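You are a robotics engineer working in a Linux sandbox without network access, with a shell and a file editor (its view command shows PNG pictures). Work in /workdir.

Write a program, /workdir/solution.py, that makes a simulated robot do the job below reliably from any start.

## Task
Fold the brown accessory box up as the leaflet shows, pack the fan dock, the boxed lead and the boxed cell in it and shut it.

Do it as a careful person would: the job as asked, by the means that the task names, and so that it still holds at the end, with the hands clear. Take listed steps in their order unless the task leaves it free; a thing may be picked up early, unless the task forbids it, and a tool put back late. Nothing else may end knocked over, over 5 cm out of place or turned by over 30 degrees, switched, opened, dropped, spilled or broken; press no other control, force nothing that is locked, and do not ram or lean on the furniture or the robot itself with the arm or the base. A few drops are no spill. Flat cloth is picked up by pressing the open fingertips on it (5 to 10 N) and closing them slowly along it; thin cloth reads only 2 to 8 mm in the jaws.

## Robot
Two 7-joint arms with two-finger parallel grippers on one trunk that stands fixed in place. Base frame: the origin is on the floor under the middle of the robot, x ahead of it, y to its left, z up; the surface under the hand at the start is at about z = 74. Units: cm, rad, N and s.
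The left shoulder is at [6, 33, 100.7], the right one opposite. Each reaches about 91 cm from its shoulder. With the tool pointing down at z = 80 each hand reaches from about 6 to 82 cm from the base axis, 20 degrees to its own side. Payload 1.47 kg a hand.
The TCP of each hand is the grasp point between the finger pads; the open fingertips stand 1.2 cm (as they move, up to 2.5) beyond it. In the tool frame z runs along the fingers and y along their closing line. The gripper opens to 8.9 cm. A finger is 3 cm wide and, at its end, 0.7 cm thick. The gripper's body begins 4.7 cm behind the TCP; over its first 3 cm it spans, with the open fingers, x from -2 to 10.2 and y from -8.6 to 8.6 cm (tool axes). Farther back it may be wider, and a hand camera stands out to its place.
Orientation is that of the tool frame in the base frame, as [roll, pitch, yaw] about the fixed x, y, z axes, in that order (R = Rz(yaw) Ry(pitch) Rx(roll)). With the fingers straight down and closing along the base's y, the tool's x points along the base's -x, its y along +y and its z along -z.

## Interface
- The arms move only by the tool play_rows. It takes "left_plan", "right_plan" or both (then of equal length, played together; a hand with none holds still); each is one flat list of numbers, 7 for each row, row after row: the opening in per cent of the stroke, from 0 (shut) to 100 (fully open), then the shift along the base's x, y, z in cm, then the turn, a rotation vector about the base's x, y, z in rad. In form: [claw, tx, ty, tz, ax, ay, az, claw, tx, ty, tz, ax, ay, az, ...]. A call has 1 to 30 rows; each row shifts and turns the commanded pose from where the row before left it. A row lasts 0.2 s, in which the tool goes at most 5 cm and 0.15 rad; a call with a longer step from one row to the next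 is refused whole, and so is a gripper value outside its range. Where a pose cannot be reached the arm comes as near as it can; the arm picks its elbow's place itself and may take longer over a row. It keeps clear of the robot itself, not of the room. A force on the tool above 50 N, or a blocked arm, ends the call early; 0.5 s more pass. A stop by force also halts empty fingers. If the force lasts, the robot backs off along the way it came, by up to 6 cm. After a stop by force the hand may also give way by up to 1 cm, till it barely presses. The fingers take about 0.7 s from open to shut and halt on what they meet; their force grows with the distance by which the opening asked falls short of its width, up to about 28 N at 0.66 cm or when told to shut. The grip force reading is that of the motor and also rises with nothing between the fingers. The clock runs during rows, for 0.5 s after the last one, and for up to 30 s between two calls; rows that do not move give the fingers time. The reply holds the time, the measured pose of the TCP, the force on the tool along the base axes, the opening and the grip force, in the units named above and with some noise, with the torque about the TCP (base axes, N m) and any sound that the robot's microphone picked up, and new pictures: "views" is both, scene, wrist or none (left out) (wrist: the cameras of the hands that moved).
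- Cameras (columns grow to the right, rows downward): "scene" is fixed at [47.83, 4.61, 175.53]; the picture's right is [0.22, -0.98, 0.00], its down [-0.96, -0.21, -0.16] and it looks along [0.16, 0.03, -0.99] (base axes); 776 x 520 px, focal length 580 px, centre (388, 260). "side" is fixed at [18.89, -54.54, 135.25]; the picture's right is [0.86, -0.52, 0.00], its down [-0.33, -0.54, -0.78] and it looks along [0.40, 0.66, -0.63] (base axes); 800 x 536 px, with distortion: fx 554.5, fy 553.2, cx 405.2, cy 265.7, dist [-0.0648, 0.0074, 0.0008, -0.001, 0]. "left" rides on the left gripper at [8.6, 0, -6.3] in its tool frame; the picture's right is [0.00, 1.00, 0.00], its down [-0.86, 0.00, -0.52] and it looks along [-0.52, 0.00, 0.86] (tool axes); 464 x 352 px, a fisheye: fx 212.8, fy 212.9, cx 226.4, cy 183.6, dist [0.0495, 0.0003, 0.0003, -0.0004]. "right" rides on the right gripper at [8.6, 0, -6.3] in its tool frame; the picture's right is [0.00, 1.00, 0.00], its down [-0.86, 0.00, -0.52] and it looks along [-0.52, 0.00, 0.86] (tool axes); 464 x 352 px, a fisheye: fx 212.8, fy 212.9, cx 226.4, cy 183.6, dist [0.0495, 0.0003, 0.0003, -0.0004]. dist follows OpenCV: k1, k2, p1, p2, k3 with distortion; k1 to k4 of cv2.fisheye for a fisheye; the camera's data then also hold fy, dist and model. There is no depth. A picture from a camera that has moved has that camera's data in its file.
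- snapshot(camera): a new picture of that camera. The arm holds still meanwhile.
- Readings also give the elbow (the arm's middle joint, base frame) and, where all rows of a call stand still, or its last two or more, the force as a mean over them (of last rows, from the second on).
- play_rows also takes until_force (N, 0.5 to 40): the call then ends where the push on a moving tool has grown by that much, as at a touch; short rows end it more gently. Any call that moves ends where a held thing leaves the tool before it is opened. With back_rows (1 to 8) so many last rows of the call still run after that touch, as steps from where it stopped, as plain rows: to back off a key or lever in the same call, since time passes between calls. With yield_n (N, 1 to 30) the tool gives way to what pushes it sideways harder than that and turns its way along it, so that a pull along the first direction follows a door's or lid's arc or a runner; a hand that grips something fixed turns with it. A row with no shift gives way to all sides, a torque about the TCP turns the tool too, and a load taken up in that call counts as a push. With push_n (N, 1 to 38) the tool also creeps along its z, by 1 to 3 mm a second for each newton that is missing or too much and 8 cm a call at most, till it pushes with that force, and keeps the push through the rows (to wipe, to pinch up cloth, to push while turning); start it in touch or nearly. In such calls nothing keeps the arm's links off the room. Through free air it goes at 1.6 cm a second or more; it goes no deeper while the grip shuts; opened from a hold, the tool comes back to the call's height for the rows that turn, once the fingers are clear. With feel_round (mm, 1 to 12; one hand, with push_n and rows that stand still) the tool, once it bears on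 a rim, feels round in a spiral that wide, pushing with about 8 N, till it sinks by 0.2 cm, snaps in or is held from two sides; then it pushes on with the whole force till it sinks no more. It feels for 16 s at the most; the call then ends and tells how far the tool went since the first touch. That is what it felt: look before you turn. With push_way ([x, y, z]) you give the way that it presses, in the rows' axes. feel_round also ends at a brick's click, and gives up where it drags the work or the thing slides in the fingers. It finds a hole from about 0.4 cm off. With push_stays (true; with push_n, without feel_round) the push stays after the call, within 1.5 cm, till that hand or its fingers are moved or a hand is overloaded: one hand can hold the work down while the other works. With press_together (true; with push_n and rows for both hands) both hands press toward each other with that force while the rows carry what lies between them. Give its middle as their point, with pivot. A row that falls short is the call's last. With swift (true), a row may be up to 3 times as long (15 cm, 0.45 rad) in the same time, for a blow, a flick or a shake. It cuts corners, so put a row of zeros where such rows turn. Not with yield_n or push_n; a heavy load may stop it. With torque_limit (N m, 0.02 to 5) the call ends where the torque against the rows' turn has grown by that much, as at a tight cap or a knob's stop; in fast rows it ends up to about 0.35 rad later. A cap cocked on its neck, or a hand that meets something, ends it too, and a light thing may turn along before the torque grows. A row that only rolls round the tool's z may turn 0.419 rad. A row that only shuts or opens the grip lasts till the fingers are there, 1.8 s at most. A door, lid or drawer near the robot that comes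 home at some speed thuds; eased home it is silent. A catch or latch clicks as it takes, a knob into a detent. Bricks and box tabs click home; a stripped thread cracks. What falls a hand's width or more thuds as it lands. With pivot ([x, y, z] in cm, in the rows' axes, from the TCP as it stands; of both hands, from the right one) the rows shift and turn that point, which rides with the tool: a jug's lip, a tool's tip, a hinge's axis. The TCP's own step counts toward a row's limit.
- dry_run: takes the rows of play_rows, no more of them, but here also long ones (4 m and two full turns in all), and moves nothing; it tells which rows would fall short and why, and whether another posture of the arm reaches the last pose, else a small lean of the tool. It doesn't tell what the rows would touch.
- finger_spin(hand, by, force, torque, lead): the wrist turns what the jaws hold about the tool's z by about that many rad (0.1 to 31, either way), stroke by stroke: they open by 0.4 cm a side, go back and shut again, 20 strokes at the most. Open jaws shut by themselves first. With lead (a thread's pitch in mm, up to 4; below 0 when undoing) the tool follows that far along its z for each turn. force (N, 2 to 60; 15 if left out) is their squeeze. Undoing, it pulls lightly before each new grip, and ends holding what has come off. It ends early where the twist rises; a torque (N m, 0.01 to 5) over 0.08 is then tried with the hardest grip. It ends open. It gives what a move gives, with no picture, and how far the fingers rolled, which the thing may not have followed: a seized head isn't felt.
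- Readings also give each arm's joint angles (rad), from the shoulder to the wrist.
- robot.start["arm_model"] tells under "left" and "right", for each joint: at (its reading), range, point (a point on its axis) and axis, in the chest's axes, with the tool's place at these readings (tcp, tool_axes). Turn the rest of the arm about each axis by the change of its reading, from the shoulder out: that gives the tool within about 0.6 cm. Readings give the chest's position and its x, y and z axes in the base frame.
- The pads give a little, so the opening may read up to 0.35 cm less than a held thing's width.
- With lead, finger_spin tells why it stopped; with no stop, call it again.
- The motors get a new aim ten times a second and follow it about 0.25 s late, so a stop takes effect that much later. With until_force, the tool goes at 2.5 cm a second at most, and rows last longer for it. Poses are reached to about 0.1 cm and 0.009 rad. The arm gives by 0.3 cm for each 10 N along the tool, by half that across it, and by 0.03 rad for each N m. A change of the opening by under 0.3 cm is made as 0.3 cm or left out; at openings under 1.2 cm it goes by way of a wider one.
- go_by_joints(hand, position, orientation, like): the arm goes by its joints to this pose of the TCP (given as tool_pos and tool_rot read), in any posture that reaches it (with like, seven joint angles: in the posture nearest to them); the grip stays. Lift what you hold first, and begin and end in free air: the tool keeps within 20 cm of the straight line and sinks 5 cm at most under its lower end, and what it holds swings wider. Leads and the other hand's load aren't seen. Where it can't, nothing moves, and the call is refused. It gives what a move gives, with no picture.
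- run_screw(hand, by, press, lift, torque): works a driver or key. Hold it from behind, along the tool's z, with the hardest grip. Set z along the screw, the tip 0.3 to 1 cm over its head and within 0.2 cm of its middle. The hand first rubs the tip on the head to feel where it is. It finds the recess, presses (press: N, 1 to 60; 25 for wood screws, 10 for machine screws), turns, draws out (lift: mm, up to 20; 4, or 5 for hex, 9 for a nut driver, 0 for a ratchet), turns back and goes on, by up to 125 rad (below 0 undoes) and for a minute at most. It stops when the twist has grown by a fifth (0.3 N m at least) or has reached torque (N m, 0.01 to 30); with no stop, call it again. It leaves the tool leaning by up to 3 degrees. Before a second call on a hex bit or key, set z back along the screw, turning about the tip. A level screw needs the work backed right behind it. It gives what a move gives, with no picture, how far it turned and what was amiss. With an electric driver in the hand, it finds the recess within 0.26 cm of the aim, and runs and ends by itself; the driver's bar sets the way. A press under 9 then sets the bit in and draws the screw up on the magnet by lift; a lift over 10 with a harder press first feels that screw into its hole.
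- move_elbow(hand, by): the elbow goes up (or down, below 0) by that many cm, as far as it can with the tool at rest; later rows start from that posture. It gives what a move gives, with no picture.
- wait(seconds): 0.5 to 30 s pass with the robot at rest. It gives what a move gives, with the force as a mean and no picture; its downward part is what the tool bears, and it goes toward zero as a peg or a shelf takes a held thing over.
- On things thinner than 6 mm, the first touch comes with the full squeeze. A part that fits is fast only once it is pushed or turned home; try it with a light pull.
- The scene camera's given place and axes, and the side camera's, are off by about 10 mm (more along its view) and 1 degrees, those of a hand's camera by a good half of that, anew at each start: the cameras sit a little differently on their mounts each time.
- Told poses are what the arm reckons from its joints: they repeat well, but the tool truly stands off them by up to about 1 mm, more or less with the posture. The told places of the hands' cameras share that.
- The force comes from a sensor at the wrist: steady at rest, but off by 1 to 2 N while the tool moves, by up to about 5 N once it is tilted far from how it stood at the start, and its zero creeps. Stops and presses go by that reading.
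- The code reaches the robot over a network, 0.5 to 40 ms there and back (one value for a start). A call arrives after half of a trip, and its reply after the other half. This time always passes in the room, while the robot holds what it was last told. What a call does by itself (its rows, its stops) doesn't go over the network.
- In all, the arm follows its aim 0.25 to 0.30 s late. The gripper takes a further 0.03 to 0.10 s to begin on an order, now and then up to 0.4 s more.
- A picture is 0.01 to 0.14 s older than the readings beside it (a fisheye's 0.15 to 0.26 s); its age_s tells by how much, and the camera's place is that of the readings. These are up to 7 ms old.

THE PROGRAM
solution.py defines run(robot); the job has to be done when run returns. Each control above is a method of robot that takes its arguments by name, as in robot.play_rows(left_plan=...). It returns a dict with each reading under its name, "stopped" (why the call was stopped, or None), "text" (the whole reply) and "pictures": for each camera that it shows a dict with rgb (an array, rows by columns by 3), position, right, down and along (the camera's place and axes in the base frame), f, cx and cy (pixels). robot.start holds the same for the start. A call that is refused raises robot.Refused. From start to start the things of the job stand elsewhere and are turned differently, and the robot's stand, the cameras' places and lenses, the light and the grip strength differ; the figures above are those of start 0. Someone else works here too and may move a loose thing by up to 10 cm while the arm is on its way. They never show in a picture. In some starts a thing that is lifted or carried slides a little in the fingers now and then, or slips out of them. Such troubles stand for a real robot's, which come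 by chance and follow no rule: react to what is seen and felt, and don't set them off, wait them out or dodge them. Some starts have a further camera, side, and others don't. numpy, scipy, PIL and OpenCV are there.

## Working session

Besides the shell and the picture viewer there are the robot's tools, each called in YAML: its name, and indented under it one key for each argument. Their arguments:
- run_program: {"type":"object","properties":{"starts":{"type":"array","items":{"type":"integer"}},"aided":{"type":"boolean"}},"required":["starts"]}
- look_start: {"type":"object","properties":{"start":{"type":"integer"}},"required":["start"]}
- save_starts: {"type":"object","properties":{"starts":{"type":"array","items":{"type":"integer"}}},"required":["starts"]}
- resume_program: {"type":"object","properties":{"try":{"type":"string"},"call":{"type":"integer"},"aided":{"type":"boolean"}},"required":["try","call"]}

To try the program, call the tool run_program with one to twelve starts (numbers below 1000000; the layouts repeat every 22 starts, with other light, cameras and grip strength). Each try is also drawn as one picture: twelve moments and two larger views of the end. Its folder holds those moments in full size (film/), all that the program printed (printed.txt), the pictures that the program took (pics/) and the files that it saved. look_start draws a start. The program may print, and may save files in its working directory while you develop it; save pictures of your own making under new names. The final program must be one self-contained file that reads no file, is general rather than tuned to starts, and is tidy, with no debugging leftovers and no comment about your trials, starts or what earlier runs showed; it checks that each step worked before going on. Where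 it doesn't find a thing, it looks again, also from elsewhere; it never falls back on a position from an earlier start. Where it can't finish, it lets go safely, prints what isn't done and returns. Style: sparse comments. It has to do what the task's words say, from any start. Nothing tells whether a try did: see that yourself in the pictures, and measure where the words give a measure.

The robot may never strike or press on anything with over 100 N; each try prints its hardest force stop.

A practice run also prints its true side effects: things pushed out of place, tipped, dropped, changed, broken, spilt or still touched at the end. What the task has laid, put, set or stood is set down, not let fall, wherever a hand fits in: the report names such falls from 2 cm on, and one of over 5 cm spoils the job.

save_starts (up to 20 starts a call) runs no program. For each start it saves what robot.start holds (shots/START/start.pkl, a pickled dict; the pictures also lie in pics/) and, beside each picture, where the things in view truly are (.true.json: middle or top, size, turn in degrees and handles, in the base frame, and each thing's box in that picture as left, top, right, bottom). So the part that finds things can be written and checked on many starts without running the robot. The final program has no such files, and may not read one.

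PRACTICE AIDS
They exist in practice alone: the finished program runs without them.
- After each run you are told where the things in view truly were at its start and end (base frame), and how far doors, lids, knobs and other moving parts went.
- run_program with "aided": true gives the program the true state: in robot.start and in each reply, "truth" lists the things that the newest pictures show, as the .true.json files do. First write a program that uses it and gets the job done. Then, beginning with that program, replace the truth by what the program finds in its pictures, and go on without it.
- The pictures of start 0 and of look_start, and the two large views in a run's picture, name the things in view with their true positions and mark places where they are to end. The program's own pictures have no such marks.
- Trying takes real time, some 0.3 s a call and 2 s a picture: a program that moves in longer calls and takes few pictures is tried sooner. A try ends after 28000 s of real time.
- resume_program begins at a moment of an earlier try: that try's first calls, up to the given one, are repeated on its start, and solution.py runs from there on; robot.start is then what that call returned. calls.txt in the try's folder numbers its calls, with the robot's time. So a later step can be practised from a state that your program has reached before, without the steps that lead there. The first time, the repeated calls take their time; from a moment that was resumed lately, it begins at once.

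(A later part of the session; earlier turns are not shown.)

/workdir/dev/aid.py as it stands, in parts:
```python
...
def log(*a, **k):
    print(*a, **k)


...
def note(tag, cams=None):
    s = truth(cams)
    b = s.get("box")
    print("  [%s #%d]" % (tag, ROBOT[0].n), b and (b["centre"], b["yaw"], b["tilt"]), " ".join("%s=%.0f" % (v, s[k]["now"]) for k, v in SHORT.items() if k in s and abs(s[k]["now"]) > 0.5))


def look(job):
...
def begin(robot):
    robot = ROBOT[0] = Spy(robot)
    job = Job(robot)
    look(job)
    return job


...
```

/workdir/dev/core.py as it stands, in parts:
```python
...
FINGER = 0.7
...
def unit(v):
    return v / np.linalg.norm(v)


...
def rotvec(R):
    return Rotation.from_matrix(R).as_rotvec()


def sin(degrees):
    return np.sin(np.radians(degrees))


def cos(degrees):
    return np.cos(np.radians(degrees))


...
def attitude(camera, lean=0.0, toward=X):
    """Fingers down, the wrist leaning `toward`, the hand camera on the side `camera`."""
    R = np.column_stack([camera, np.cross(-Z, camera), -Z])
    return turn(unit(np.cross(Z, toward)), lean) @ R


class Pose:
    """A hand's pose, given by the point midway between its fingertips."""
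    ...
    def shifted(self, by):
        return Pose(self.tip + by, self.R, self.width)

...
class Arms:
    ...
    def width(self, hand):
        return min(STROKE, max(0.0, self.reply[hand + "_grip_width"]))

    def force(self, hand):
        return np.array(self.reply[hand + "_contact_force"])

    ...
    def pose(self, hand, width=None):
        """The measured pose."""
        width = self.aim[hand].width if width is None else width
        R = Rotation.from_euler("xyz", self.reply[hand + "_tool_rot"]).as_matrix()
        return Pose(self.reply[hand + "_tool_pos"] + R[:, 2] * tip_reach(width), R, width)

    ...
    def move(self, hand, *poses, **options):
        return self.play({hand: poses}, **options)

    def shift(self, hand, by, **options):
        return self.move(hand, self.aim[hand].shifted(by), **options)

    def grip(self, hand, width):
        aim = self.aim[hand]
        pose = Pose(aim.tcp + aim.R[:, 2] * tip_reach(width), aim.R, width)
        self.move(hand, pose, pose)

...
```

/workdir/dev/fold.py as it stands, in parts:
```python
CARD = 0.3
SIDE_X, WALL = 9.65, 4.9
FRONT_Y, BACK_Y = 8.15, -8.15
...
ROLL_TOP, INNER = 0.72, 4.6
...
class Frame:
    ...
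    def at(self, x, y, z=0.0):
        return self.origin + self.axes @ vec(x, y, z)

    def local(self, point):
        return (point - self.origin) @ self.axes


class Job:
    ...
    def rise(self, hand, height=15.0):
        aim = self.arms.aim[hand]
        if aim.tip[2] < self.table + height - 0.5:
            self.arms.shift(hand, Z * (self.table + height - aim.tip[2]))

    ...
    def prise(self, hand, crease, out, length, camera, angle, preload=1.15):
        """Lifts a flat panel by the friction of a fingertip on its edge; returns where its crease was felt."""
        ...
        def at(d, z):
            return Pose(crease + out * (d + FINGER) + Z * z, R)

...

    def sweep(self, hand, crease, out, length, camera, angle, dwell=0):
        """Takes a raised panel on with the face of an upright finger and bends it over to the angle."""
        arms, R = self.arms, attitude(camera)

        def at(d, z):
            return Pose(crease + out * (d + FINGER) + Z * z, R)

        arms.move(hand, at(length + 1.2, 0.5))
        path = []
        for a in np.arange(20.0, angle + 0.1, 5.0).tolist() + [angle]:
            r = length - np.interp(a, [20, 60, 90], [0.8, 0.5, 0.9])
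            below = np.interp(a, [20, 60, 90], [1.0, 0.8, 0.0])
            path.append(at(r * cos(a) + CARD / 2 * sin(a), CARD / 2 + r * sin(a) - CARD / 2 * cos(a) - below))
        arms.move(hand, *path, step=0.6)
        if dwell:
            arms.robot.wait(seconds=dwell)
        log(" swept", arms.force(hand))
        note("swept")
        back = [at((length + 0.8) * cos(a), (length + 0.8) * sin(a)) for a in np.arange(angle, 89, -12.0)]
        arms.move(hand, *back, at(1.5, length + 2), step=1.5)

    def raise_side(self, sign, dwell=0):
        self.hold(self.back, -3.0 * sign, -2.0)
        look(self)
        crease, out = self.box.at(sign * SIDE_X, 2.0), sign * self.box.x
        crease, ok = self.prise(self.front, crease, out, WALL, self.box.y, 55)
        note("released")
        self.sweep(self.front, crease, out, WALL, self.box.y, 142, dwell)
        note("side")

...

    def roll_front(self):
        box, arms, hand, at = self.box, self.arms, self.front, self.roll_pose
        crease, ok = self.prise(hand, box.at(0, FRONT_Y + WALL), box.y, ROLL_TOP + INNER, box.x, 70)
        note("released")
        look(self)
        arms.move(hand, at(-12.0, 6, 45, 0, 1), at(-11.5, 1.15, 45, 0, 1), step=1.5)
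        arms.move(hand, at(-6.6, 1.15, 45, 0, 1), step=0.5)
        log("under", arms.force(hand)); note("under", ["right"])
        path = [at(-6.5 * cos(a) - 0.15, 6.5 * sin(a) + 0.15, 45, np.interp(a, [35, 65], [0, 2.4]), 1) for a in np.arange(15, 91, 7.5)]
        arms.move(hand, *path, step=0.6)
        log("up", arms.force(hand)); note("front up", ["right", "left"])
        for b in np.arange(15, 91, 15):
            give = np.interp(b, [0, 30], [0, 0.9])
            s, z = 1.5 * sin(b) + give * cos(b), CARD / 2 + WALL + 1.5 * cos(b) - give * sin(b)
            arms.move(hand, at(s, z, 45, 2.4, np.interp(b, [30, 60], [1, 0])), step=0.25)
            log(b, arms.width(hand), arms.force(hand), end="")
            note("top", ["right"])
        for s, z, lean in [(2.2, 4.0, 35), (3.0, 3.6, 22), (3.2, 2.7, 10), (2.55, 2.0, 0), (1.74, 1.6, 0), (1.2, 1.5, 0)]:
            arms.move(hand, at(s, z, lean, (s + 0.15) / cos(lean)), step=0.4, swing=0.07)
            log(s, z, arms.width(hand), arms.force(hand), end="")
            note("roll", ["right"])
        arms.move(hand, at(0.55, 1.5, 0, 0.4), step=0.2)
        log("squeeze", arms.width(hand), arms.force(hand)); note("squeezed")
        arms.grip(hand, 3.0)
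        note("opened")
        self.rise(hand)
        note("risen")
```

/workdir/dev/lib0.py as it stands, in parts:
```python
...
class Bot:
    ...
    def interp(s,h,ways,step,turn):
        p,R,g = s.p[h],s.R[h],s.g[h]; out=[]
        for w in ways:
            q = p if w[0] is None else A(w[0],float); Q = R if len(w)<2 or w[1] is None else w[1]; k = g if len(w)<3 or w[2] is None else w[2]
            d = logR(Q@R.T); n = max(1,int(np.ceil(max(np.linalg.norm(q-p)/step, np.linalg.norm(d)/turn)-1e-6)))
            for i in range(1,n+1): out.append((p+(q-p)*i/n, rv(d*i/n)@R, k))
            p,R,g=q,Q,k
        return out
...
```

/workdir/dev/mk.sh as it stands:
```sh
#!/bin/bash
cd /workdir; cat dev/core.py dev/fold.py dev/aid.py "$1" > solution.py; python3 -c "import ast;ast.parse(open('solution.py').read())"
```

resume_program:
  try: "023_start15"
  call: 185
  aided: true

```text
start 15: the program ran to its end; ended at 266 s after 29 calls; force stops 0; side effects: ac box front is still touched; ac box inner is still touched; ac box right side is still touched; picture: runs/029_start15/film.png
truly, at the start (base frame, cm): brown accessory box middle [50.4, 3.4, 74.1], turned -179.0 degrees; fan dock middle [59.9, 38.9, 75.0], turned -147.0 degrees; brown accessory box inside top [50.4, 3.2, 74.3], turned -179.0 degrees; boxed lead middle [33.5, 31.4, 74.9], turned 109.0 degrees; boxed cell middle [57.9, -45.1, 75.0], turned -151.0 degrees; brown accessory box inner wall middle [50.2, 19.5, 74.1], turned to -0.0 degrees (shut 90.0, open 0.0); brown accessory box right lid wing middle [39.6, -17.8, 74.1], turned to 0.0 degrees (shut 90.0, open 0.0); brown accessory box wall top middle [50.3, 16.8, 74.1], turned to -0.0 degrees (shut 90.0, open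 0.0); brown accessory box lid middle [50.6, -17.4, 74.1], turned to 0.0 degrees (shut 90.0, open 0.0); brown accessory box right back ear middle [38.4, -7.3, 74.1], turned to 0.0 degrees (shut 90.0, open 0.0); brown accessory box back wall middle [50.5, -7.3, 74.1], turned to -0.0 degrees (shut 90.0, open 0.0); brown accessory box front wall middle [50.3, 14.0, 74.1], turned to -0.0 degrees (shut 90.0, open 0.0); brown accessory box right front ear middle [38.2, 14.0, 74.1], turned to -0.0 degrees (shut 90.0, open 0.0); brown accessory box lid flap middle [50.7, -27.0, 74.1], turned to 0.0 degrees (shut 90.0, open 0.0); brown accessory box left lid wing middle [61.7, -17.5, 74.1], turned to 0.0 degrees (shut 90.0, open 0.0); brown accessory box right side middle [38.3, 3.2, 74.1], turned to 0.0 degrees (shut 90.0, open 0.0)
truly, at the end (base frame, cm): brown accessory box middle [51.7, 6.0, 83.3], turned 180.0 degrees; fan dock middle [59.9, 38.9, 75.0], turned -147.0 degrees; brown accessory box inside top [51.7, 5.8, 83.4], turned 180.0 degrees; boxed lead middle [33.5, 31.4, 74.9], turned 109.0 degrees; boxed cell middle [57.9, -45.1, 75.0], turned -151.0 degrees; brown accessory box wall top middle [50.8, 12.4, 90.8], turned to 40.4 degrees (shut 90.0, open 0.0); brown accessory box inner wall middle [51.0, 10.7, 89.1], turned to 90.3 degrees (shut 90.0, open 0.0); brown accessory box right side middle [41.7, 5.3, 84.5], turned to 86.8 degrees (shut 90.0, open 0.0); brown accessory box front wall middle [51.1, 13.2, 88.2], turned to 84.8 degrees (shut 90.0, open 0.0); brown accessory box right front ear middle [44.3, 12.7, 87.4], turned to 89.0 degrees (shut 90.0, open 0.0); brown accessory box left front ear middle [58.0, 12.6, 89.0], turned to 89.0 degrees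 (shut 90.0, open 0.0); brown accessory box right back ear middle [44.6, -2.6, 82.4], turned to 79.5 degrees (shut 90.0, open 0.0); brown accessory box left side middle [61.1, 5.2, 86.8], turned to 86.8 degrees (shut 90.0, open 0.0); brown accessory box back wall middle [52.0, -4.1, 80.1], turned to 2.4 degrees (shut 90.0, open 0.0); brown accessory box left back ear middle [58.7, -2.8, 84.0], turned to 78.9 degrees (shut 90.0, open 0.0); brown accessory box right lid wing middle [41.2, -14.1, 76.3], turned to 0.0 degrees (shut 90.0, open 0.0)
truly, parts that move: brown accessory box inner wall turns from 90 (shut) to 0 (open) degrees: -0 at the start, -0 to 119.4 on the way, 90.3 at the end; brown accessory box right lid wing turns from 90 (shut) to 0 (open) degrees: 0 at the start, 0 to 0 on the way, 0 at the end; brown accessory box wall top turns from 90 (shut) to 0 (open) degrees: -0 at the start, -0 to 60.4 on the way, 40.4 at the end; brown accessory box lid turns from 90 (shut) to 0 (open) degrees: 0 at the start, -0.3 to 2.4 on the way, 2.4 at the end; brown accessory box right back ear turns from 90 (shut) to 0 (open) degrees: 0 at the start, 0 to 79.8 on the way, 79.5 at the end; brown accessory box back wall turns from 90 (shut) to 0 (open) degrees: -0 at the start, -0 to 2.4 on the way, 2.4 at the end; brown accessory box front wall turns from 90 (shut) to 0 (open) degrees: -0 at the start, -0 to 90.5 on the way, 84.8 at the end; brown accessory box right front ear turns from 90 (shut) to 0 (open) degrees: -0 at the start, -0 to 90 on the way, 89 at the end
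[-6.89  2.26  7.89]
[ 1.4 -1.4  0.7] 0.94 [-6.89  2.25  7.54]  [down #6] ([51.4, 4.0, 74.1], -179.0, 0) nS=88 fS=88 nFE=90 fFE=90 nBE=80 fBE=79 FW=90 WT=60 IW=119
[ 1.4 -1.1  0.7] 0.94 [-6.88  2.21  7.24]  [down #8] ([51.4, 4.0, 74.1], -179.0, 0) nS=88 fS=88 nFE=90 fFE=90 nBE=80 fBE=79 FW=90 WT=60 IW=119
[ 1.4 -1.1  1.1] 0.94 [-6.9   2.22  6.82]  [down #10] ([51.4, 4.0, 74.1], -179.0, 0) nS=88 fS=88 nFE=90 fFE=90 nBE=80 fBE=79 FW=90 WT=60 IW=119
[ 1.4 -1.3  0.8] 0.94 [-6.91  2.22  6.53]  [down #12] ([51.4, 4.0, 74.1], -179.0, 0) nS=88 fS=88 nFE=90 fFE=90 nBE=80 fBE=79 FW=90 WT=60 IW=119
[ 1.4 -1.3  0.8] 0.94 [-6.91  2.24  6.07]  [down #14] ([51.4, 4.0, 74.1], -179.0, 0) nS=88 fS=88 nFE=90 fFE=90 nBE=80 fBE=79 FW=90 WT=60 IW=119
[ 1.4 -1.4  0.7] 0.94 [-6.86  2.2   5.79]  [down #16] ([51.4, 4.0, 74.1], -179.0, 0) nS=88 fS=88 nFE=90 fFE=90 nBE=80 fBE=79 FW=90 WT=60 IW=119
[ 1.3 -1.2  0.8] 0.94 [-6.88  2.21  5.47]  [down #18] ([51.4, 4.0, 74.1], -179.0, 0) nS=88 fS=88 nFE=90 fFE=90 nBE=80 fBE=79 FW=90 WT=60 IW=119
[ 1.2 -1.1  0.9] 0.94 [-6.93  2.23  5.03]  [down #20] ([51.4, 4.0, 74.1], -179.0, 0) nS=88 fS=88 nFE=90 fFE=90 nBE=80 fBE=79 FW=90 WT=60 IW=119
  [open #23] ([51.3, 4.2, 74.1], -179.0, 0) nS=88 fS=88 nFE=90 fFE=90 nBE=80 fBE=79 FW=89 WT=51 IW=107
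  [end #29] ([51.7, 6.0, 83.3], 180.0, 19) nS=87 fS=87 nFE=89 fFE=89 nBE=80 fBE=79 FW=85 WT=40 IW=90 BW=2 LID=2
```

```bash
cd /workdir; cat > dev/m2.py <<'E'
def run(robot):
    j=begin(robot); arms=j.arms; box=j.box
    arms.aim['left']=arms.pose('left',0.3)
    arms.shift('right',12*Z)
    def dry(p):
        last=arms.aim['right']
        mid=p.shifted(6*Z-4*box.x)
        rows=[]
        for q in (mid,p):
            rows+=[0,*(q.tcp-last.tcp),*rotvec(q.R@last.R.T)]; last=q
        return robot.dry_run(right_plan=[float(v) for v in rows])['text'][:330].replace('\n',' | ')
    for x in (-7,-8.5):
      for name,cam,lean,tw in [('cam-x',-box.x,20,-box.x),('cam-x',-box.x,40,-box.x),('cam-y',-box.y,40,-box.y),('cam-y',-box.y,40,unit(-box.x-box.y)),('cam-xy',unit(-box.x-box.y),40,unit(-box.x-box.y))]:
        print(x,name,lean,tw,dry(Pose(box.at(x,7.6,5.5),attitude(cam,lean,tw))))
E
dev/mk.sh dev/m2.py
```

```text
(no output)
```

resume_program:
  try: "023_start15"
  call: 185
  aided: true

```text
start 15: the program ran to its end; ended at 253 s after 13 calls; force stops 0; side effects: ac box front is still touched; ac box inner is still touched; picture: runs/030_start15/film.png
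truly, at the start (base frame, cm): brown accessory box middle [50.4, 3.4, 74.1], turned -179.0 degrees; fan dock middle [59.9, 38.9, 75.0], turned -147.0 degrees; brown accessory box inside top [50.4, 3.2, 74.3], turned -179.0 degrees; boxed lead middle [33.5, 31.4, 74.9], turned 109.0 degrees; boxed cell middle [57.9, -45.1, 75.0], turned -151.0 degrees; brown accessory box inner wall middle [50.2, 19.5, 74.1], turned to -0.0 degrees (shut 90.0, open 0.0); brown accessory box right lid wing middle [39.6, -17.8, 74.1], turned to 0.0 degrees (shut 90.0, open 0.0); brown accessory box wall top middle [50.3, 16.8, 74.1], turned to -0.0 degrees (shut 90.0, open 0.0); brown accessory box lid middle [50.6, -17.4, 74.1], turned to 0.0 degrees (shut 90.0, open 0.0); brown accessory box right back ear middle [38.4, -7.3, 74.1], turned to 0.0 degrees (shut 90.0, open 0.0); brown accessory box back wall middle [50.5, -7.3, 74.1], turned to -0.0 degrees (shut 90.0, open 0.0); brown accessory box front wall middle [50.3, 14.0, 74.1], turned to -0.0 degrees (shut 90.0, open 0.0); brown accessory box right front ear middle [38.2, 14.0, 74.1], turned to -0.0 degrees (shut 90.0, open 0.0); brown accessory box lid flap middle [50.7, -27.0, 74.1], turned to 0.0 degrees (shut 90.0, open 0.0); brown accessory box left lid wing middle [61.7, -17.5, 74.1], turned to 0.0 degrees (shut 90.0, open 0.0); brown accessory box right side middle [38.3, 3.2, 74.1], turned to 0.0 degrees (shut 90.0, open 0.0)
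truly, at the end (base frame, cm): brown accessory box middle [51.3, 4.0, 74.1], turned -179.0 degrees; fan dock middle [59.9, 38.9, 75.0], turned -147.0 degrees; brown accessory box inside top [51.4, 3.8, 74.3], turned -179.0 degrees; boxed lead middle [33.5, 31.4, 74.9], turned 109.0 degrees; boxed cell middle [57.9, -45.1, 75.0], turned -151.0 degrees; brown accessory box wall top middle [51.2, 11.8, 79.2], turned to 60.3 degrees (shut 90.0, open 0.0); brown accessory box inner wall middle [51.2, 11.5, 77.0], turned to 119.2 degrees (shut 90.0, open 0.0); brown accessory box front wall middle [51.2, 12.1, 76.6], turned to 90.5 degrees (shut 90.0, open 0.0); brown accessory box left front ear middle [58.1, 11.9, 76.7], turned to 90.0 degrees (shut 90.0, open 0.0); brown accessory box right front ear middle [44.4, 11.7, 76.7], turned to 90.0 degrees (shut 90.0, open 0.0); brown accessory box left side middle [61.1, 4.1, 76.6], turned to 87.9 degrees (shut 90.0, open 0.0); brown accessory box right side middle [41.6, 3.8, 76.6], turned to 87.9 degrees (shut 90.0, open 0.0); brown accessory box right back ear middle [44.4, -4.4, 76.7], turned to 79.8 degrees (shut 90.0, open 0.0); brown accessory box left back ear middle [58.5, -4.3, 76.7], turned to 79.2 degrees (shut 90.0, open 0.0); brown accessory box back wall middle [51.5, -6.6, 74.2], turned to 0.2 degrees (shut 90.0, open 0.0); brown accessory box lid middle [51.6, -16.7, 74.2], turned to -0.3 degrees (shut 90.0, open 0.0)
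truly, parts that move: brown accessory box inner wall turns from 90 (shut) to 0 (open) degrees: -0 at the start, -0 to 119.4 on the way, 119.2 at the end; brown accessory box right lid wing turns from 90 (shut) to 0 (open) degrees: 0 at the start, 0 to 0 on the way, 0 at the end; brown accessory box wall top turns from 90 (shut) to 0 (open) degrees: -0 at the start, -0 to 60.3 on the way, 60.3 at the end; brown accessory box lid turns from 90 (shut) to 0 (open) degrees: 0 at the start, -0.3 to 0 on the way, -0.3 at the end; brown accessory box right back ear turns from 90 (shut) to 0 (open) degrees: 0 at the start, 0 to 79.8 on the way, 79.8 at the end; brown accessory box back wall turns from 90 (shut) to 0 (open) degrees: -0 at the start, -0 to 0.3 on the way, 0.2 at the end; brown accessory box front wall turns from 90 (shut) to 0 (open) degrees: -0 at the start, -0 to 90.5 on the way, 90.5 at the end; brown accessory box right front ear turns from 90 (shut) to 0 (open) degrees: -0 at the start, -0 to 90 on the way, 90 at the end
-7 cam-x 20 [-1.   -0.02  0.  ] right hand would fall short: row 1, 2 (row 1: the arm would meet the other arm; short by 6.0 cm and 0.559 rad; another posture of the arm reaches the last pose)
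-7 cam-x 40 [-1.   -0.02  0.  ] right hand would fall short: row 1, 2 (row 1: joint 7 at its end (1 is at the shoulder); short by 3.2 cm and 0.297 rad; another posture of the arm reaches the last pose)
-7 cam-y 40 [ 0.02 -1.   -0.  ] every row is in reach
-7 cam-y 40 [-0.7  -0.72  0.  ] every row is in reach
-7 cam-xy 40 [-0.7  -0.72  0.  ] every row is in reach
-8.5 cam-x 20 [-1.   -0.02  0.  ] right hand would fall short: row 1, 2 (row 1: the arm would meet the robot's body; short by 2.8 cm and 0.244 rad; another posture of the arm reaches the last pose)
-8.5 cam-x 40 [-1.   -0.02  0.  ] right hand would fall short: row 1, 2 (row 1: the arm would meet the robot's body; short by 3.7 cm and 0.332 rad; another posture of the arm reaches the last pose)
-8.5 cam-y 40 [ 0.02 -1.   -0.  ] every row is in reach
-8.5 cam-y 40 [-0.7  -0.72  0.  ] every row is in reach
-8.5 cam-xy 40 [-0.7  -0.72  0.  ] every row is in reach
```

```bash
cd /workdir; cat > dev/m2.py <<'E'
def run(robot):
    j=begin(robot); arms=j.arms; box=j.box
    arms.aim['left']=arms.pose('left',0.3)
    arms.shift('right',12*Z)
    def dry(p):
        last=arms.aim['right']
        mid=p.shifted(6*Z-4*box.x)
        rows=[]
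        for q in (mid,p):
            rows+=[0,*(q.tcp-last.tcp),*rotvec(q.R@last.R.T)]; last=q
        return robot.dry_run(right_plan=[float(v) for v in rows])['text'][28:130].replace('\n',' | ')
    def P(x,phi,lean):
        return Pose(box.at(x,7.6,6.4),attitude(box.x*sin(phi)-box.y*cos(phi),lean,-box.x*cos(phi)-box.y*sin(phi)))
    for x in (-7,):
      for phi in (0,25,45):
        for lean in (20,30,40):
          print(x,phi,lean,dry(P(x,phi,lean)))
    p=P(-7,45,35)
    arms.move('right',p.shifted(3*Z-5*box.y),p)
    log(box.local(arms.pose('right').tip))
    for k in range(8):
        arms.shift('right',-0.35*Z)
        log(arms.force('right'),arms.width('left'),j.box.local(arms.pose('right').tip),end='')
        note('down',['left'])
        if arms.force('right')[2]>33: break
    arms.grip('left',5)
    note('open')
    j.rise('right');j.rise('left')
    note('end',['side','scene','left','right'])
E
dev/mk.sh dev/m2.py
```

```text
(no output)
```

resume_program:
  try: "023_start15"
  call: 185
  aided: true

```text
start 15: the program ran to its end; ended at 263 s after 30 calls; force stops 0; side effects: ac box front is still touched; ac box inner is still touched; picture: runs/031_start15/film.png
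truly, at the start (base frame, cm): brown accessory box middle [50.4, 3.4, 74.1], turned -179.0 degrees; fan dock middle [59.9, 38.9, 75.0], turned -147.0 degrees; brown accessory box inside top [50.4, 3.2, 74.3], turned -179.0 degrees; boxed lead middle [33.5, 31.4, 74.9], turned 109.0 degrees; boxed cell middle [57.9, -45.1, 75.0], turned -151.0 degrees; brown accessory box inner wall middle [50.2, 19.5, 74.1], turned to -0.0 degrees (shut 90.0, open 0.0); brown accessory box right lid wing middle [39.6, -17.8, 74.1], turned to 0.0 degrees (shut 90.0, open 0.0); brown accessory box wall top middle [50.3, 16.8, 74.1], turned to -0.0 degrees (shut 90.0, open 0.0); brown accessory box lid middle [50.6, -17.4, 74.1], turned to 0.0 degrees (shut 90.0, open 0.0); brown accessory box right back ear middle [38.4, -7.3, 74.1], turned to 0.0 degrees (shut 90.0, open 0.0); brown accessory box back wall middle [50.5, -7.3, 74.1], turned to -0.0 degrees (shut 90.0, open 0.0); brown accessory box front wall middle [50.3, 14.0, 74.1], turned to -0.0 degrees (shut 90.0, open 0.0); brown accessory box right front ear middle [38.2, 14.0, 74.1], turned to -0.0 degrees (shut 90.0, open 0.0); brown accessory box lid flap middle [50.7, -27.0, 74.1], turned to 0.0 degrees (shut 90.0, open 0.0); brown accessory box left lid wing middle [61.7, -17.5, 74.1], turned to 0.0 degrees (shut 90.0, open 0.0); brown accessory box right side middle [38.3, 3.2, 74.1], turned to 0.0 degrees (shut 90.0, open 0.0)
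truly, at the end (base frame, cm): brown accessory box middle [53.6, 6.0, 84.9], turned 176.0 degrees; fan dock middle [59.9, 38.9, 75.0], turned -147.0 degrees; brown accessory box inside top [53.6, 5.8, 85.0], turned 176.0 degrees; boxed lead middle [33.5, 31.4, 74.9], turned 109.0 degrees; boxed cell middle [57.9, -45.1, 75.0], turned -151.0 degrees; brown accessory box inner wall middle [50.9, 11.5, 90.9], turned to 77.5 degrees (shut 90.0, open 0.0); brown accessory box wall top middle [50.7, 13.9, 91.5], turned to 36.6 degrees (shut 90.0, open 0.0); brown accessory box front wall middle [52.0, 14.0, 89.1], turned to 73.5 degrees (shut 90.0, open 0.0); brown accessory box left front ear middle [58.0, 12.6, 92.3], turned to 87.4 degrees (shut 90.0, open 0.0); brown accessory box right side middle [43.8, 6.0, 82.5], turned to 85.6 degrees (shut 90.0, open 0.0); brown accessory box left side middle [61.2, 4.8, 91.5], turned to 85.6 degrees (shut 90.0, open 0.0); brown accessory box right back ear middle [46.6, -2.3, 81.8], turned to 79.4 degrees (shut 90.0, open 0.0); brown accessory box left back ear middle [59.3, -3.1, 88.3], turned to 78.8 degrees (shut 90.0, open 0.0); brown accessory box back wall middle [54.3, -4.3, 82.4], turned to 4.2 degrees (shut 90.0, open 0.0); brown accessory box right lid wing middle [44.5, -13.9, 75.8], turned to 0.9 degrees (shut 90.0, open 0.0); brown accessory box lid middle [54.4, -14.3, 80.9], turned to 3.2 degrees (shut 90.0, open 0.0)
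truly, parts that move: brown accessory box inner wall turns from 90 (shut) to 0 (open) degrees: -0 at the start, -0 to 119.4 on the way, 77.5 at the end; brown accessory box right lid wing turns from 90 (shut) to 0 (open) degrees: 0 at the start, 0 to 0.9 on the way, 0.9 at the end; brown accessory box wall top turns from 90 (shut) to 0 (open) degrees: -0 at the start, -0 to 70.1 on the way, 36.6 at the end; brown accessory box lid turns from 90 (shut) to 0 (open) degrees: 0 at the start, -0.3 to 3.2 on the way, 3.2 at the end; brown accessory box right back ear turns from 90 (shut) to 0 (open) degrees: 0 at the start, 0 to 79.8 on the way, 79.4 at the end; brown accessory box back wall turns from 90 (shut) to 0 (open) degrees: -0 at the start, -3.1 to 4.2 on the way, 4.2 at the end; brown accessory box front wall turns from 90 (shut) to 0 (open) degrees: -0 at the start, -0 to 90.5 on the way, 73.5 at the end; brown accessory box right front ear turns from 90 (shut) to 0 (open) degrees: -0 at the start, -0 to 90 on the way, 87.4 at the end
-7 0 20  row 1, 2 (row 1: the arm would meet the other arm; short by 9.2 cm and 0.279 rad; no clear posture re
-7 0 30 
-7 0 40 
-7 25 20  row 1, 2 (row 1: the arm would meet the other arm; short by 3.9 cm and 0.14 rad; no clear posture rea
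-7 25 30 
-7 25 40 
-7 45 20  row 2 (row 2: the arm would meet the other arm; short by 6.5 cm and 0.0 rad; another posture of the a
-7 45 30 
-7 45 40 
[-7.45  7.17  5.34]
[ -3.3 -14.5  21. ] 1.12 [-7.38  7.26  5.34]  [down #6] ([51.2, 4.2, 74.6], 178.0, 3) nS=88 fS=88 nFE=90 fFE=90 nBE=80 fBE=79 FW=90 WT=61 IW=118 BW=-2
[ -4.5 -17.1  25.7] 1.08 [-7.34  7.32  5.32]  [down #8] ([51.2, 4.2, 74.5], 178.0, 2) nS=88 fS=88 nFE=90 fFE=90 nBE=80 fBE=79 FW=90 WT=62 IW=117 BW=-2
[ -5.  -18.4  29.9] 1.08 [-7.36  7.39  5.3 ]  [down #10] ([51.2, 4.2, 74.5], 178.0, 3) nS=88 fS=88 nFE=90 fFE=90 nBE=80 fBE=79 FW=90 WT=62 IW=117 BW=-2
[ -7.2 -20.4  35.3] 1.12 [-7.32  7.47  5.29]  [down #12] ([51.2, 4.3, 74.5], 178.0, 3) nS=88 fS=88 nFE=90 fFE=90 nBE=80 fBE=79 FW=90 WT=63 IW=116 BW=-2
  [open #15] ([50.8, 4.2, 76.3], 175.0, 15) nS=88 fS=88 nFE=90 fFE=90 nBE=80 fBE=79 FW=90 WT=70 IW=106 BW=-3
  [end #21] ([53.6, 6.0, 84.9], 176.0, 31) nS=86 fS=86 nFE=87 fFE=87 nBE=79 fBE=79 FW=74 WT=37 IW=78 BW=4 LID=3 nW=1
```

```bash
cd /workdir; head -12 runs/031*/printed.txt | cut -c1-200
```

```text
-7 0 20  row 1, 2 (row 1: the arm would meet the other arm; short by 9.2 cm and 0.279 rad; no clear posture re
-7 0 30 
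-7 0 40 
-7 25 20  row 1, 2 (row 1: the arm would meet the other arm; short by 3.9 cm and 0.14 rad; no clear posture rea
-7 25 30 
-7 25 40 
-7 45 20  row 2 (row 2: the arm would meet the other arm; short by 6.5 cm and 0.0 rad; another posture of the a
-7 45 30 
-7 45 40 
[-7.45  7.17  5.34]
[ -3.3 -14.5  21. ] 1.12 [-7.38  7.26  5.34]  [down #6] ([51.2, 4.2, 74.6], 178.0, 3) nS=88 fS=88 nFE=90 fFE=90 nBE=80 fBE=79 FW=90 WT=61 IW=118 BW=-2
[ -4.5 -17.1  25.7] 1.08 [-7.34  7.32  5.32]  [down #8] ([51.2, 4.2, 74.5], 178.0, 2) nS=88 fS=88 nFE=90 fFE=90 nBE=80 fBE=79 FW=90 WT=62 IW=117 BW=-2
```

```bash
cd /workdir; cat > dev/m2.py <<'E'
def run(robot):
    j=begin(robot); arms=j.arms; box=j.box
    R=attitude(box.x); L=5.3
    crease=box.at(0,FRONT_Y+WALL)
    def at(d,z): return Pose(crease+box.y*(d+FINGER)+Z*z,R)
    arms.move('left',at(L+1.2,0.5))
    for a in np.arange(20,161,10):
        r=L-np.interp(a,[20,60,90],[0.8,0.8,1.5])
        below=np.interp(a,[20,60,90],[1.0,1.2,0.0])
        arms.move('left',at(r*cos(a)+0.15*sin(a),0.15+r*sin(a)-0.15*cos(a)-below),step=0.4)
        log(a,arms.force('left'),end=''); note('s',['right'])
    arms.shift('left',4*Z)
    arms.shift('left',4*Z+4*box.y)
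    note('free')
E
dev/mk.sh dev/m2.py
```

```text
(no output)
```

resume_program:
  try: "027_start15"
  call: 136
  aided: true

```text
start 15: the program ran to its end; ended at 237 s after 37 calls; force stops 0; side effects: ac box is still touched; picture: runs/032_start15/film.png
truly, at the start (base frame, cm): brown accessory box middle [50.4, 3.4, 74.1], turned -179.0 degrees; fan dock middle [59.9, 38.9, 75.0], turned -147.0 degrees; brown accessory box inside top [50.4, 3.2, 74.3], turned -179.0 degrees; boxed lead middle [33.5, 31.4, 74.9], turned 109.0 degrees; boxed cell middle [57.9, -45.1, 75.0], turned -151.0 degrees; brown accessory box inner wall middle [50.2, 19.5, 74.1], turned to -0.0 degrees (shut 90.0, open 0.0); brown accessory box right lid wing middle [39.6, -17.8, 74.1], turned to 0.0 degrees (shut 90.0, open 0.0); brown accessory box wall top middle [50.3, 16.8, 74.1], turned to -0.0 degrees (shut 90.0, open 0.0); brown accessory box lid middle [50.6, -17.4, 74.1], turned to 0.0 degrees (shut 90.0, open 0.0); brown accessory box right back ear middle [38.4, -7.3, 74.1], turned to 0.0 degrees (shut 90.0, open 0.0); brown accessory box back wall middle [50.5, -7.3, 74.1], turned to -0.0 degrees (shut 90.0, open 0.0); brown accessory box front wall middle [50.3, 14.0, 74.1], turned to -0.0 degrees (shut 90.0, open 0.0); brown accessory box right front ear middle [38.2, 14.0, 74.1], turned to -0.0 degrees (shut 90.0, open 0.0); brown accessory box lid flap middle [50.7, -27.0, 74.1], turned to 0.0 degrees (shut 90.0, open 0.0); brown accessory box left lid wing middle [61.7, -17.5, 74.1], turned to 0.0 degrees (shut 90.0, open 0.0); brown accessory box right side middle [38.3, 3.2, 74.1], turned to 0.0 degrees (shut 90.0, open 0.0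)
truly, at the end (base frame, cm): brown accessory box middle [51.3, 3.9, 74.1], turned -179.0 degrees; fan dock middle [59.9, 38.9, 75.0], turned -147.0 degrees; brown accessory box inside top [51.3, 3.8, 74.3], turned -179.0 degrees; boxed lead middle [33.5, 31.4, 74.9], turned 109.0 degrees; boxed cell middle [57.9, -45.1, 75.0], turned -151.0 degrees; brown accessory box back wall middle [51.5, -6.7, 74.2], turned to 0.3 degrees (shut 90.0, open 0.0); brown accessory box inner wall middle [51.1, 17.3, 77.6], turned to 22.7 degrees (shut 90.0, open 0.0); brown accessory box left back ear middle [58.8, -4.3, 77.0], turned to 79.3 degrees (shut 90.0, open 0.0); brown accessory box right back ear middle [44.0, -4.5, 77.1], turned to 79.8 degrees (shut 90.0, open 0.0); brown accessory box left side middle [61.4, 4.1, 76.6], turned to 79.9 degrees (shut 90.0, open 0.0); brown accessory box right side middle [41.2, 3.8, 76.6], turned to 78.8 degrees (shut 90.0, open 0.0); brown accessory box wall top middle [51.1, 17.1, 74.9], turned to 61.4 degrees (shut 90.0, open 0.0); brown accessory box front wall middle [51.2, 14.6, 74.3], turned to 4.4 degrees (shut 90.0, open 0.0); brown accessory box right front ear middle [43.9, 12.1, 77.1], turned to 80.6 degrees (shut 90.0, open 0.0); brown accessory box left front ear middle [58.4, 12.3, 77.1], turned to 81.5 degrees (shut 90.0, open 0.0); brown accessory box lid middle [51.6, -16.8, 74.2], turned to -0.3 degrees (shut 90.0, open 0.0)
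truly, parts that move: brown accessory box inner wall turns from 90 (shut) to 0 (open) degrees: -0 at the start, -0 to 43.7 on the way, 22.7 at the end; brown accessory box right lid wing turns from 90 (shut) to 0 (open) degrees: 0 at the start, 0 to 0 on the way, 0 at the end; brown accessory box wall top turns from 90 (shut) to 0 (open) degrees: -0 at the start, -0 to 122.4 on the way, 61.4 at the end; brown accessory box lid turns from 90 (shut) to 0 (open) degrees: 0 at the start, -0.3 to 0 on the way, -0.3 at the end; brown accessory box right back ear turns from 90 (shut) to 0 (open) degrees: 0 at the start, 0 to 79.8 on the way, 79.8 at the end; brown accessory box back wall turns from 90 (shut) to 0 (open) degrees: -0 at the start, -0 to 0.3 on the way, 0.3 at the end; brown accessory box front wall turns from 90 (shut) to 0 (open) degrees: -0 at the start, -0.2 to 16.9 on the way, 4.4 at the end; brown accessory box right front ear turns from 90 (shut) to 0 (open) degrees: -0 at the start, -0 to 93.5 on the way, 80.6 at the end
20 [-5.1 18.2  8.1]  [s #5] ([51.3, 3.9, 74.1], -179.0, 0) nS=79 fS=80 nFE=80 fFE=81 nBE=80 fBE=79 WT=10 IW=19
30 [1.1 4.6 1.6]  [s #7] ([51.3, 3.9, 74.1], -179.0, 0) nS=79 fS=80 nFE=80 fFE=81 nBE=80 fBE=79 WT=21 IW=32
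40 [1.  4.2 1.4]  [s #9] ([51.3, 3.9, 74.1], -179.0, 0) nS=79 fS=80 nFE=80 fFE=81 nBE=80 fBE=79 FW=2 WT=23 IW=34
50 [0.9 3.8 1.2]  [s #11] ([51.3, 3.9, 74.1], -179.0, 0) nS=79 fS=80 nFE=80 fFE=81 nBE=80 fBE=79 FW=5 WT=25 IW=36
60 [1.2 3.8 1.3]  [s #13] ([51.3, 3.9, 74.1], -179.0, 0) nS=79 fS=80 nFE=80 fFE=81 nBE=80 fBE=79 FW=7 WT=27 IW=39
70 [1.  3.5 0.6]  [s #15] ([51.3, 3.9, 74.1], -179.0, 0) nS=79 fS=80 nFE=80 fFE=81 nBE=80 fBE=79 FW=10 WT=30 IW=42
80 [0.9 4.5 0.5]  [s #17] ([51.3, 3.9, 74.1], -179.0, 0) nS=79 fS=80 nFE=80 fFE=81 nBE=80 fBE=79 FW=14 WT=34 IW=43
90 [0.4 5.6 0.8]  [s #19] ([51.3, 3.9, 74.1], -179.0, 0) nS=79 fS=80 nFE=80 fFE=81 nBE=80 fBE=79 FW=16 WT=41 IW=43
100 [1.2 4.9 0.5]  [s #21] ([51.3, 3.9, 74.1], -179.0, 0) nS=79 fS=80 nFE=80 fFE=81 nBE=80 fBE=79 FW=16 WT=52 IW=44
110 [1.5 4.8 0.5]  [s #23] ([51.3, 3.9, 74.1], -179.0, 0) nS=79 fS=80 nFE=80 fFE=81 nBE=80 fBE=79 FW=17 WT=63 IW=44
120 [0.5 4.1 0.9]  [s #25] ([51.3, 3.9, 74.1], -179.0, 0) nS=79 fS=80 nFE=80 fFE=81 nBE=80 fBE=79 FW=17 WT=75 IW=44
130 [0.2 4.8 1.4]  [s #27] ([51.3, 3.9, 74.1], -179.0, 0) nS=79 fS=80 nFE=83 fFE=83 nBE=80 fBE=79 FW=12 WT=90 IW=41
140 [0.  4.3 1.8]  [s #29] ([51.3, 3.9, 74.1], -179.0, 0) nS=79 fS=80 nFE=86 fFE=86 nBE=80 fBE=79 FW=9 WT=101 IW=40
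150 [0.2 3.2 1.9]  [s #31] ([51.3, 3.9, 74.1], -179.0, 0) nS=79 fS=80 nFE=90 fFE=90 nBE=80 fBE=79 FW=6 WT=113 IW=40
160 [-0.1  3.3  3. ]  [s #33] ([51.3, 3.9, 74.1], -179.0, 0) nS=79 fS=80 nFE=94 fFE=94 nBE=80 fBE=79 FW=3 WT=122 IW=40
  [free #37] ([51.3, 3.9, 74.1], -179.0, 0) nS=79 fS=80 nFE=81 fFE=82 nBE=80 fBE=79 FW=4 WT=61 IW=23
```

```bash
cd /workdir
python3 - <<'E'
s=open('dev/fold.py').read()
a=s.index('    def sweep'); b=s.index('    def raise_side')
s=s[:a]+'''    def sweep(self, hand, crease, out, length, camera, angle, dwell=0, preload=0.35):
        """Takes a raised panel on with the face of an upright finger and bends it over to the angle."""
        arms, R = self.arms, attitude(camera)

        def at(d, z):
            return Pose(crease + out * (d + FINGER) + Z * z, R)

        arms.move(hand, at(length + 1.5, 0.15))
        path = []
        for a in np.arange(0.0, angle, 5.0).tolist() + [angle]:
            r = length - np.interp(a, [20, 60, 90], [preload, 0.35, 0.9])
            z = max(0.15, length * sin(a) - np.interp(a, [0, 60], [0.9 - preload, 0.9])) if a < 90 else r * sin(a)
            path.append(at(r * cos(a) + CARD / 2 * sin(a), z + CARD * max(0, -cos(a))))
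        arms.move(hand, *path, step=0.45)
        if dwell:
            arms.robot.wait(seconds=dwell)
        log(" swept", arms.force(hand), end="")
        note("swept")
        if angle > 90:
            back = [at((length + 0.8) * cos(a), (length + 0.8) * sin(a)) for a in np.arange(min(angle, 140), 89, -12.0)]
        else:
            back = [at(length, path[-1].tip[2] - crease[2])]
        arms.move(hand, *back, at(length + 1.5, length + 2), step=1.5)

'''+s[b:]
a=s.index('    def roll_front')
s=s[:a]+'''    def roll_front(self):
        box, arms, hand, at = self.box, self.arms, self.front, self.roll_pose
        crease, ok = self.prise(hand, box.at(0, FRONT_Y + WALL), box.y, ROLL_TOP + INNER, box.x, 60)
        note("released")
        self.sweep(hand, crease, box.y, ROLL_TOP + INNER, box.x, 160, 8)
        note("creased")
        self.sweep(hand, crease - WALL * box.y, box.y, WALL + 0.3, box.x, 88, preload=0.9)
        note("front up")
        self.tuck()

    def tuck(self):
        box, arms, hand, at = self.box, self.arms, self.front, self.roll_pose
        look(self)

        def backing(s, z, width):
            return at(s + width * cos(45), z + width * sin(45), 45, width)

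        arms.move(hand, backing(-8, 6, 8), backing(-5.5, 2.6, 8))
        arms.move(hand, backing(-2.5, 2.6, 8), backing(-0.15, 2.6, 7), step=0.5)
        note("backed", ["right"])
        for s, z, lean in [(3.9, 6.2, 45), (4.1, 5.0, 33), (3.86, 3.7, 22), (3.2, 2.6, 10), (2.55, 2.0, 0), (1.74, 1.6, 0), (1.2, 1.5, 0)]:
            arms.move(hand, at(s, z, lean, (s + 0.15) / cos(lean)), step=0.4, swing=0.07)
            log(s, z, arms.width(hand), arms.force(hand), end="")
            note("roll", ["right"])
        arms.move(hand, at(0.55, 1.5, 0, 0.4), step=0.2)
        log("squeeze", arms.width(hand), arms.force(hand)); note("squeezed")
        arms.grip(hand, 3.0)
        note("opened")
'''
open('dev/fold.py','w').write(s)
E
cat > dev/m2.py <<'E'
def run(robot):
    j=begin(robot)
    j.roll_front()
E
dev/mk.sh dev/m2.py
```

```text
(no output)
```

resume_program:
  try: "020_start15"
  call: 121
  aided: true

```text
start 15: the program ran to its end; ended at 265 s after 56 calls; force stops 0; side effects: ac box is still touched; ac box inner is still touched; picture: runs/033_start15/film.png
truly, at the start (base frame, cm): brown accessory box middle [50.4, 3.4, 74.1], turned -179.0 degrees; fan dock middle [59.9, 38.9, 75.0], turned -147.0 degrees; brown accessory box inside top [50.4, 3.2, 74.3], turned -179.0 degrees; boxed lead middle [33.5, 31.4, 74.9], turned 109.0 degrees; boxed cell middle [57.9, -45.1, 75.0], turned -151.0 degrees; brown accessory box inner wall middle [50.2, 19.5, 74.1], turned to -0.0 degrees (shut 90.0, open 0.0); brown accessory box right lid wing middle [39.6, -17.8, 74.1], turned to 0.0 degrees (shut 90.0, open 0.0); brown accessory box wall top middle [50.3, 16.8, 74.1], turned to -0.0 degrees (shut 90.0, open 0.0);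 brown accessory box lid middle [50.6, -17.4, 74.1], turned to 0.0 degrees (shut 90.0, open 0.0); brown accessory box right back ear middle [38.4, -7.3, 74.1], turned to 0.0 degrees (shut 90.0, open 0.0); brown accessory box back wall middle [50.5, -7.3, 74.1], turned to -0.0 degrees (shut 90.0, open 0.0); brown accessory box front wall middle [50.3, 14.0, 74.1], turned to -0.0 degrees (shut 90.0, open 0.0); brown accessory box right front ear middle [38.2, 14.0, 74.1], turned to -0.0 degrees (shut 90.0, open 0.0); brown accessory box lid flap middle [50.7, -27.0, 74.1], turned to 0.0 degrees (shut 90.0, open 0.0); brown accessory box left lid wing middle [61.7, -17.5, 74.1], turned to 0.0 degrees (shut 90.0, open 0.0); brown accessory box right side middle [38.3, 3.2, 74.1], turned to 0.0 degrees (shut 90.0, open 0.0)
truly, at the end (base frame, cm): brown accessory box middle [51.4, 4.0, 74.1], turned -179.0 degrees; fan dock middle [59.9, 38.9, 75.0], turned -147.0 degrees; brown accessory box inside top [51.4, 3.8, 74.3], turned -179.0 degrees; boxed lead middle [33.5, 31.4, 74.9], turned 109.0 degrees; boxed cell middle [57.9, -45.1, 75.0], turned -151.0 degrees; brown accessory box inner wall middle [51.3, 10.9, 77.3], turned to 123.9 degrees (shut 90.0, open 0.0); brown accessory box front wall middle [51.3, 12.1, 76.6], turned to 90.3 degrees (shut 90.0, open 0.0); brown accessory box wall top middle [51.3, 11.9, 79.3], turned to 37.1 degrees (shut 90.0, open 0.0); brown accessory box right front ear middle [44.4, 11.7, 76.7], turned to 89.8 degrees (shut 90.0, open 0.0); brown accessory box left front ear middle [58.1, 11.9, 76.7], turned to 89.8 degrees (shut 90.0, open 0.0); brown accessory box back wall middle [51.5, -6.6, 74.2], turned to 0.3 degrees (shut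 90.0, open 0.0); brown accessory box left back ear middle [58.6, -4.2, 76.7], turned to 79.2 degrees (shut 90.0, open 0.0); brown accessory box right back ear middle [44.4, -4.4, 76.7], turned to 79.8 degrees (shut 90.0, open 0.0); brown accessory box left side middle [61.1, 4.1, 76.6], turned to 87.3 degrees (shut 90.0, open 0.0); brown accessory box right side middle [41.6, 3.9, 76.6], turned to 87.3 degrees (shut 90.0, open 0.0); brown accessory box lid middle [51.7, -16.7, 74.2], turned to -0.3 degrees (shut 90.0, open 0.0)
truly, parts that move: brown accessory box inner wall turns from 90 (shut) to 0 (open) degrees: -0 at the start, -0 to 142.4 on the way, 123.9 at the end; brown accessory box right lid wing turns from 90 (shut) to 0 (open) degrees: 0 at the start, 0 to 0 on the way, 0 at the end; brown accessory box wall top turns from 90 (shut) to 0 (open) degrees: -0 at the start, -0 to 49.4 on the way, 37.1 at the end; brown accessory box lid turns from 90 (shut) to 0 (open) degrees: 0 at the start, -0.3 to 0 on the way, -0.3 at the end; brown accessory box right back ear turns from 90 (shut) to 0 (open) degrees: 0 at the start, 0 to 79.9 on the way, 79.8 at the end; brown accessory box back wall turns from 90 (shut) to 0 (open) degrees: -0 at the start, -0 to 0.3 on the way, 0.3 at the end; brown accessory box front wall turns from 90 (shut) to 0 (open) degrees: -0 at the start, -0.1 to 90.5 on the way, 90.3 at the end; brown accessory box right front ear turns from 90 (shut) to 0 (open) degrees: -0 at the start, -0 to 93.6 on the way, 89.8 at the end
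   push 4.82 5.38 [-3.2  9.1  5.7]
   push 4.23 5.29 [-2.9 15.9  6.8]
prise floor 0.04 felt -0.03 [-2.9 15.9  6.8]
 top [-2.6  9.9  9.6] [ 0.16 16.57  4.31]
  [prised #12] ([51.3, 3.9, 74.1], -179.0, 0) nS=79 fS=80 nFE=81 fFE=81 nBE=80 fBE=79 WT=24 IW=37
  [released #15] ([51.3, 3.9, 74.1], -179.0, 0) nS=79 fS=80 nFE=80 fFE=81 nBE=80 fBE=79 WT=7 IW=13
 swept [1.2 1.6 1.9]  [swept #21] ([51.3, 3.9, 74.1], -179.0, 0) nS=79 fS=80 nFE=82 fFE=82 nBE=80 fBE=79 WT=22 IW=142
  [creased #24] ([51.3, 4.0, 74.1], -179.0, 0) nS=79 fS=80 nFE=81 fFE=82 nBE=80 fBE=79 WT=12 IW=84
 swept [-1.9  3.  13. ]  [swept #28] ([51.3, 3.9, 74.1], -179.0, 0) nS=79 fS=79 nFE=90 fFE=89 nBE=80 fBE=79 FW=89 WT=11 IW=86
  [front up #31] ([51.3, 4.0, 74.1], -179.0, 0) nS=80 fS=80 nFE=81 fFE=82 nBE=80 fBE=79 FW=42 WT=12 IW=85
  [backed #36] ([51.3, 4.0, 74.1], -179.0, 0) nS=78 fS=78 nFE=86 fFE=86 nBE=80 fBE=79 FW=78 WT=12 IW=83
3.9 6.2 5.8 [2.1 3.8 2.2]  [roll #38] ([51.3, 4.0, 74.1], -179.0, 0) nS=78 fS=78 nFE=87 fFE=87 nBE=80 fBE=79 FW=80 WT=11 IW=82
4.1 5.0 5.18 [1.9 2.6 4.1]  [roll #40] ([51.4, 4.0, 74.1], -179.0, 0) nS=81 fS=80 nFE=94 fFE=93 nBE=80 fBE=79 FW=85 WT=9 IW=92
3.86 3.7 4.03 [1.2 3.3 2.6]  [roll #42] ([51.4, 4.0, 74.1], -179.0, 0) nS=82 fS=83 nFE=90 fFE=90 nBE=80 fBE=79 FW=89 WT=14 IW=106
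3.2 2.6 3.53 [-1.1  2.2  8.1]  [roll #44] ([51.4, 4.0, 74.1], -179.0, 0) nS=84 fS=84 nFE=90 fFE=90 nBE=80 fBE=79 FW=89 WT=20 IW=111
2.55 2.0 2.99 [-2.2  1.8  9.6]  [roll #46] ([51.4, 4.0, 74.1], -179.0, 0) nS=85 fS=85 nFE=90 fFE=90 nBE=80 fBE=79 FW=89 WT=26 IW=116
1.74 1.6 2.63 [-2.3 -0.6 11.6]  [roll #48] ([51.4, 4.0, 74.1], -179.0, 0) nS=86 fS=86 nFE=90 fFE=90 nBE=80 fBE=79 FW=90 WT=29 IW=119
1.2 1.5 1.87 [-0.2 -0.3  5.7]  [roll #50] ([51.4, 4.0, 74.1], -179.0, 0) nS=87 fS=87 nFE=90 fFE=90 nBE=80 fBE=79 FW=90 WT=38 IW=124
squeeze 1.3 [0.9 0.5 3.2]
  [squeezed #53] ([51.4, 4.0, 74.1], -179.0, 0) nS=87 fS=87 nFE=90 fFE=90 nBE=80 fBE=79 FW=90 WT=49 IW=124
  [opened #56] ([51.4, 4.0, 74.1], -179.0, 0) nS=87 fS=87 nFE=90 fFE=90 nBE=80 fBE=79 FW=90 WT=37 IW=124
```

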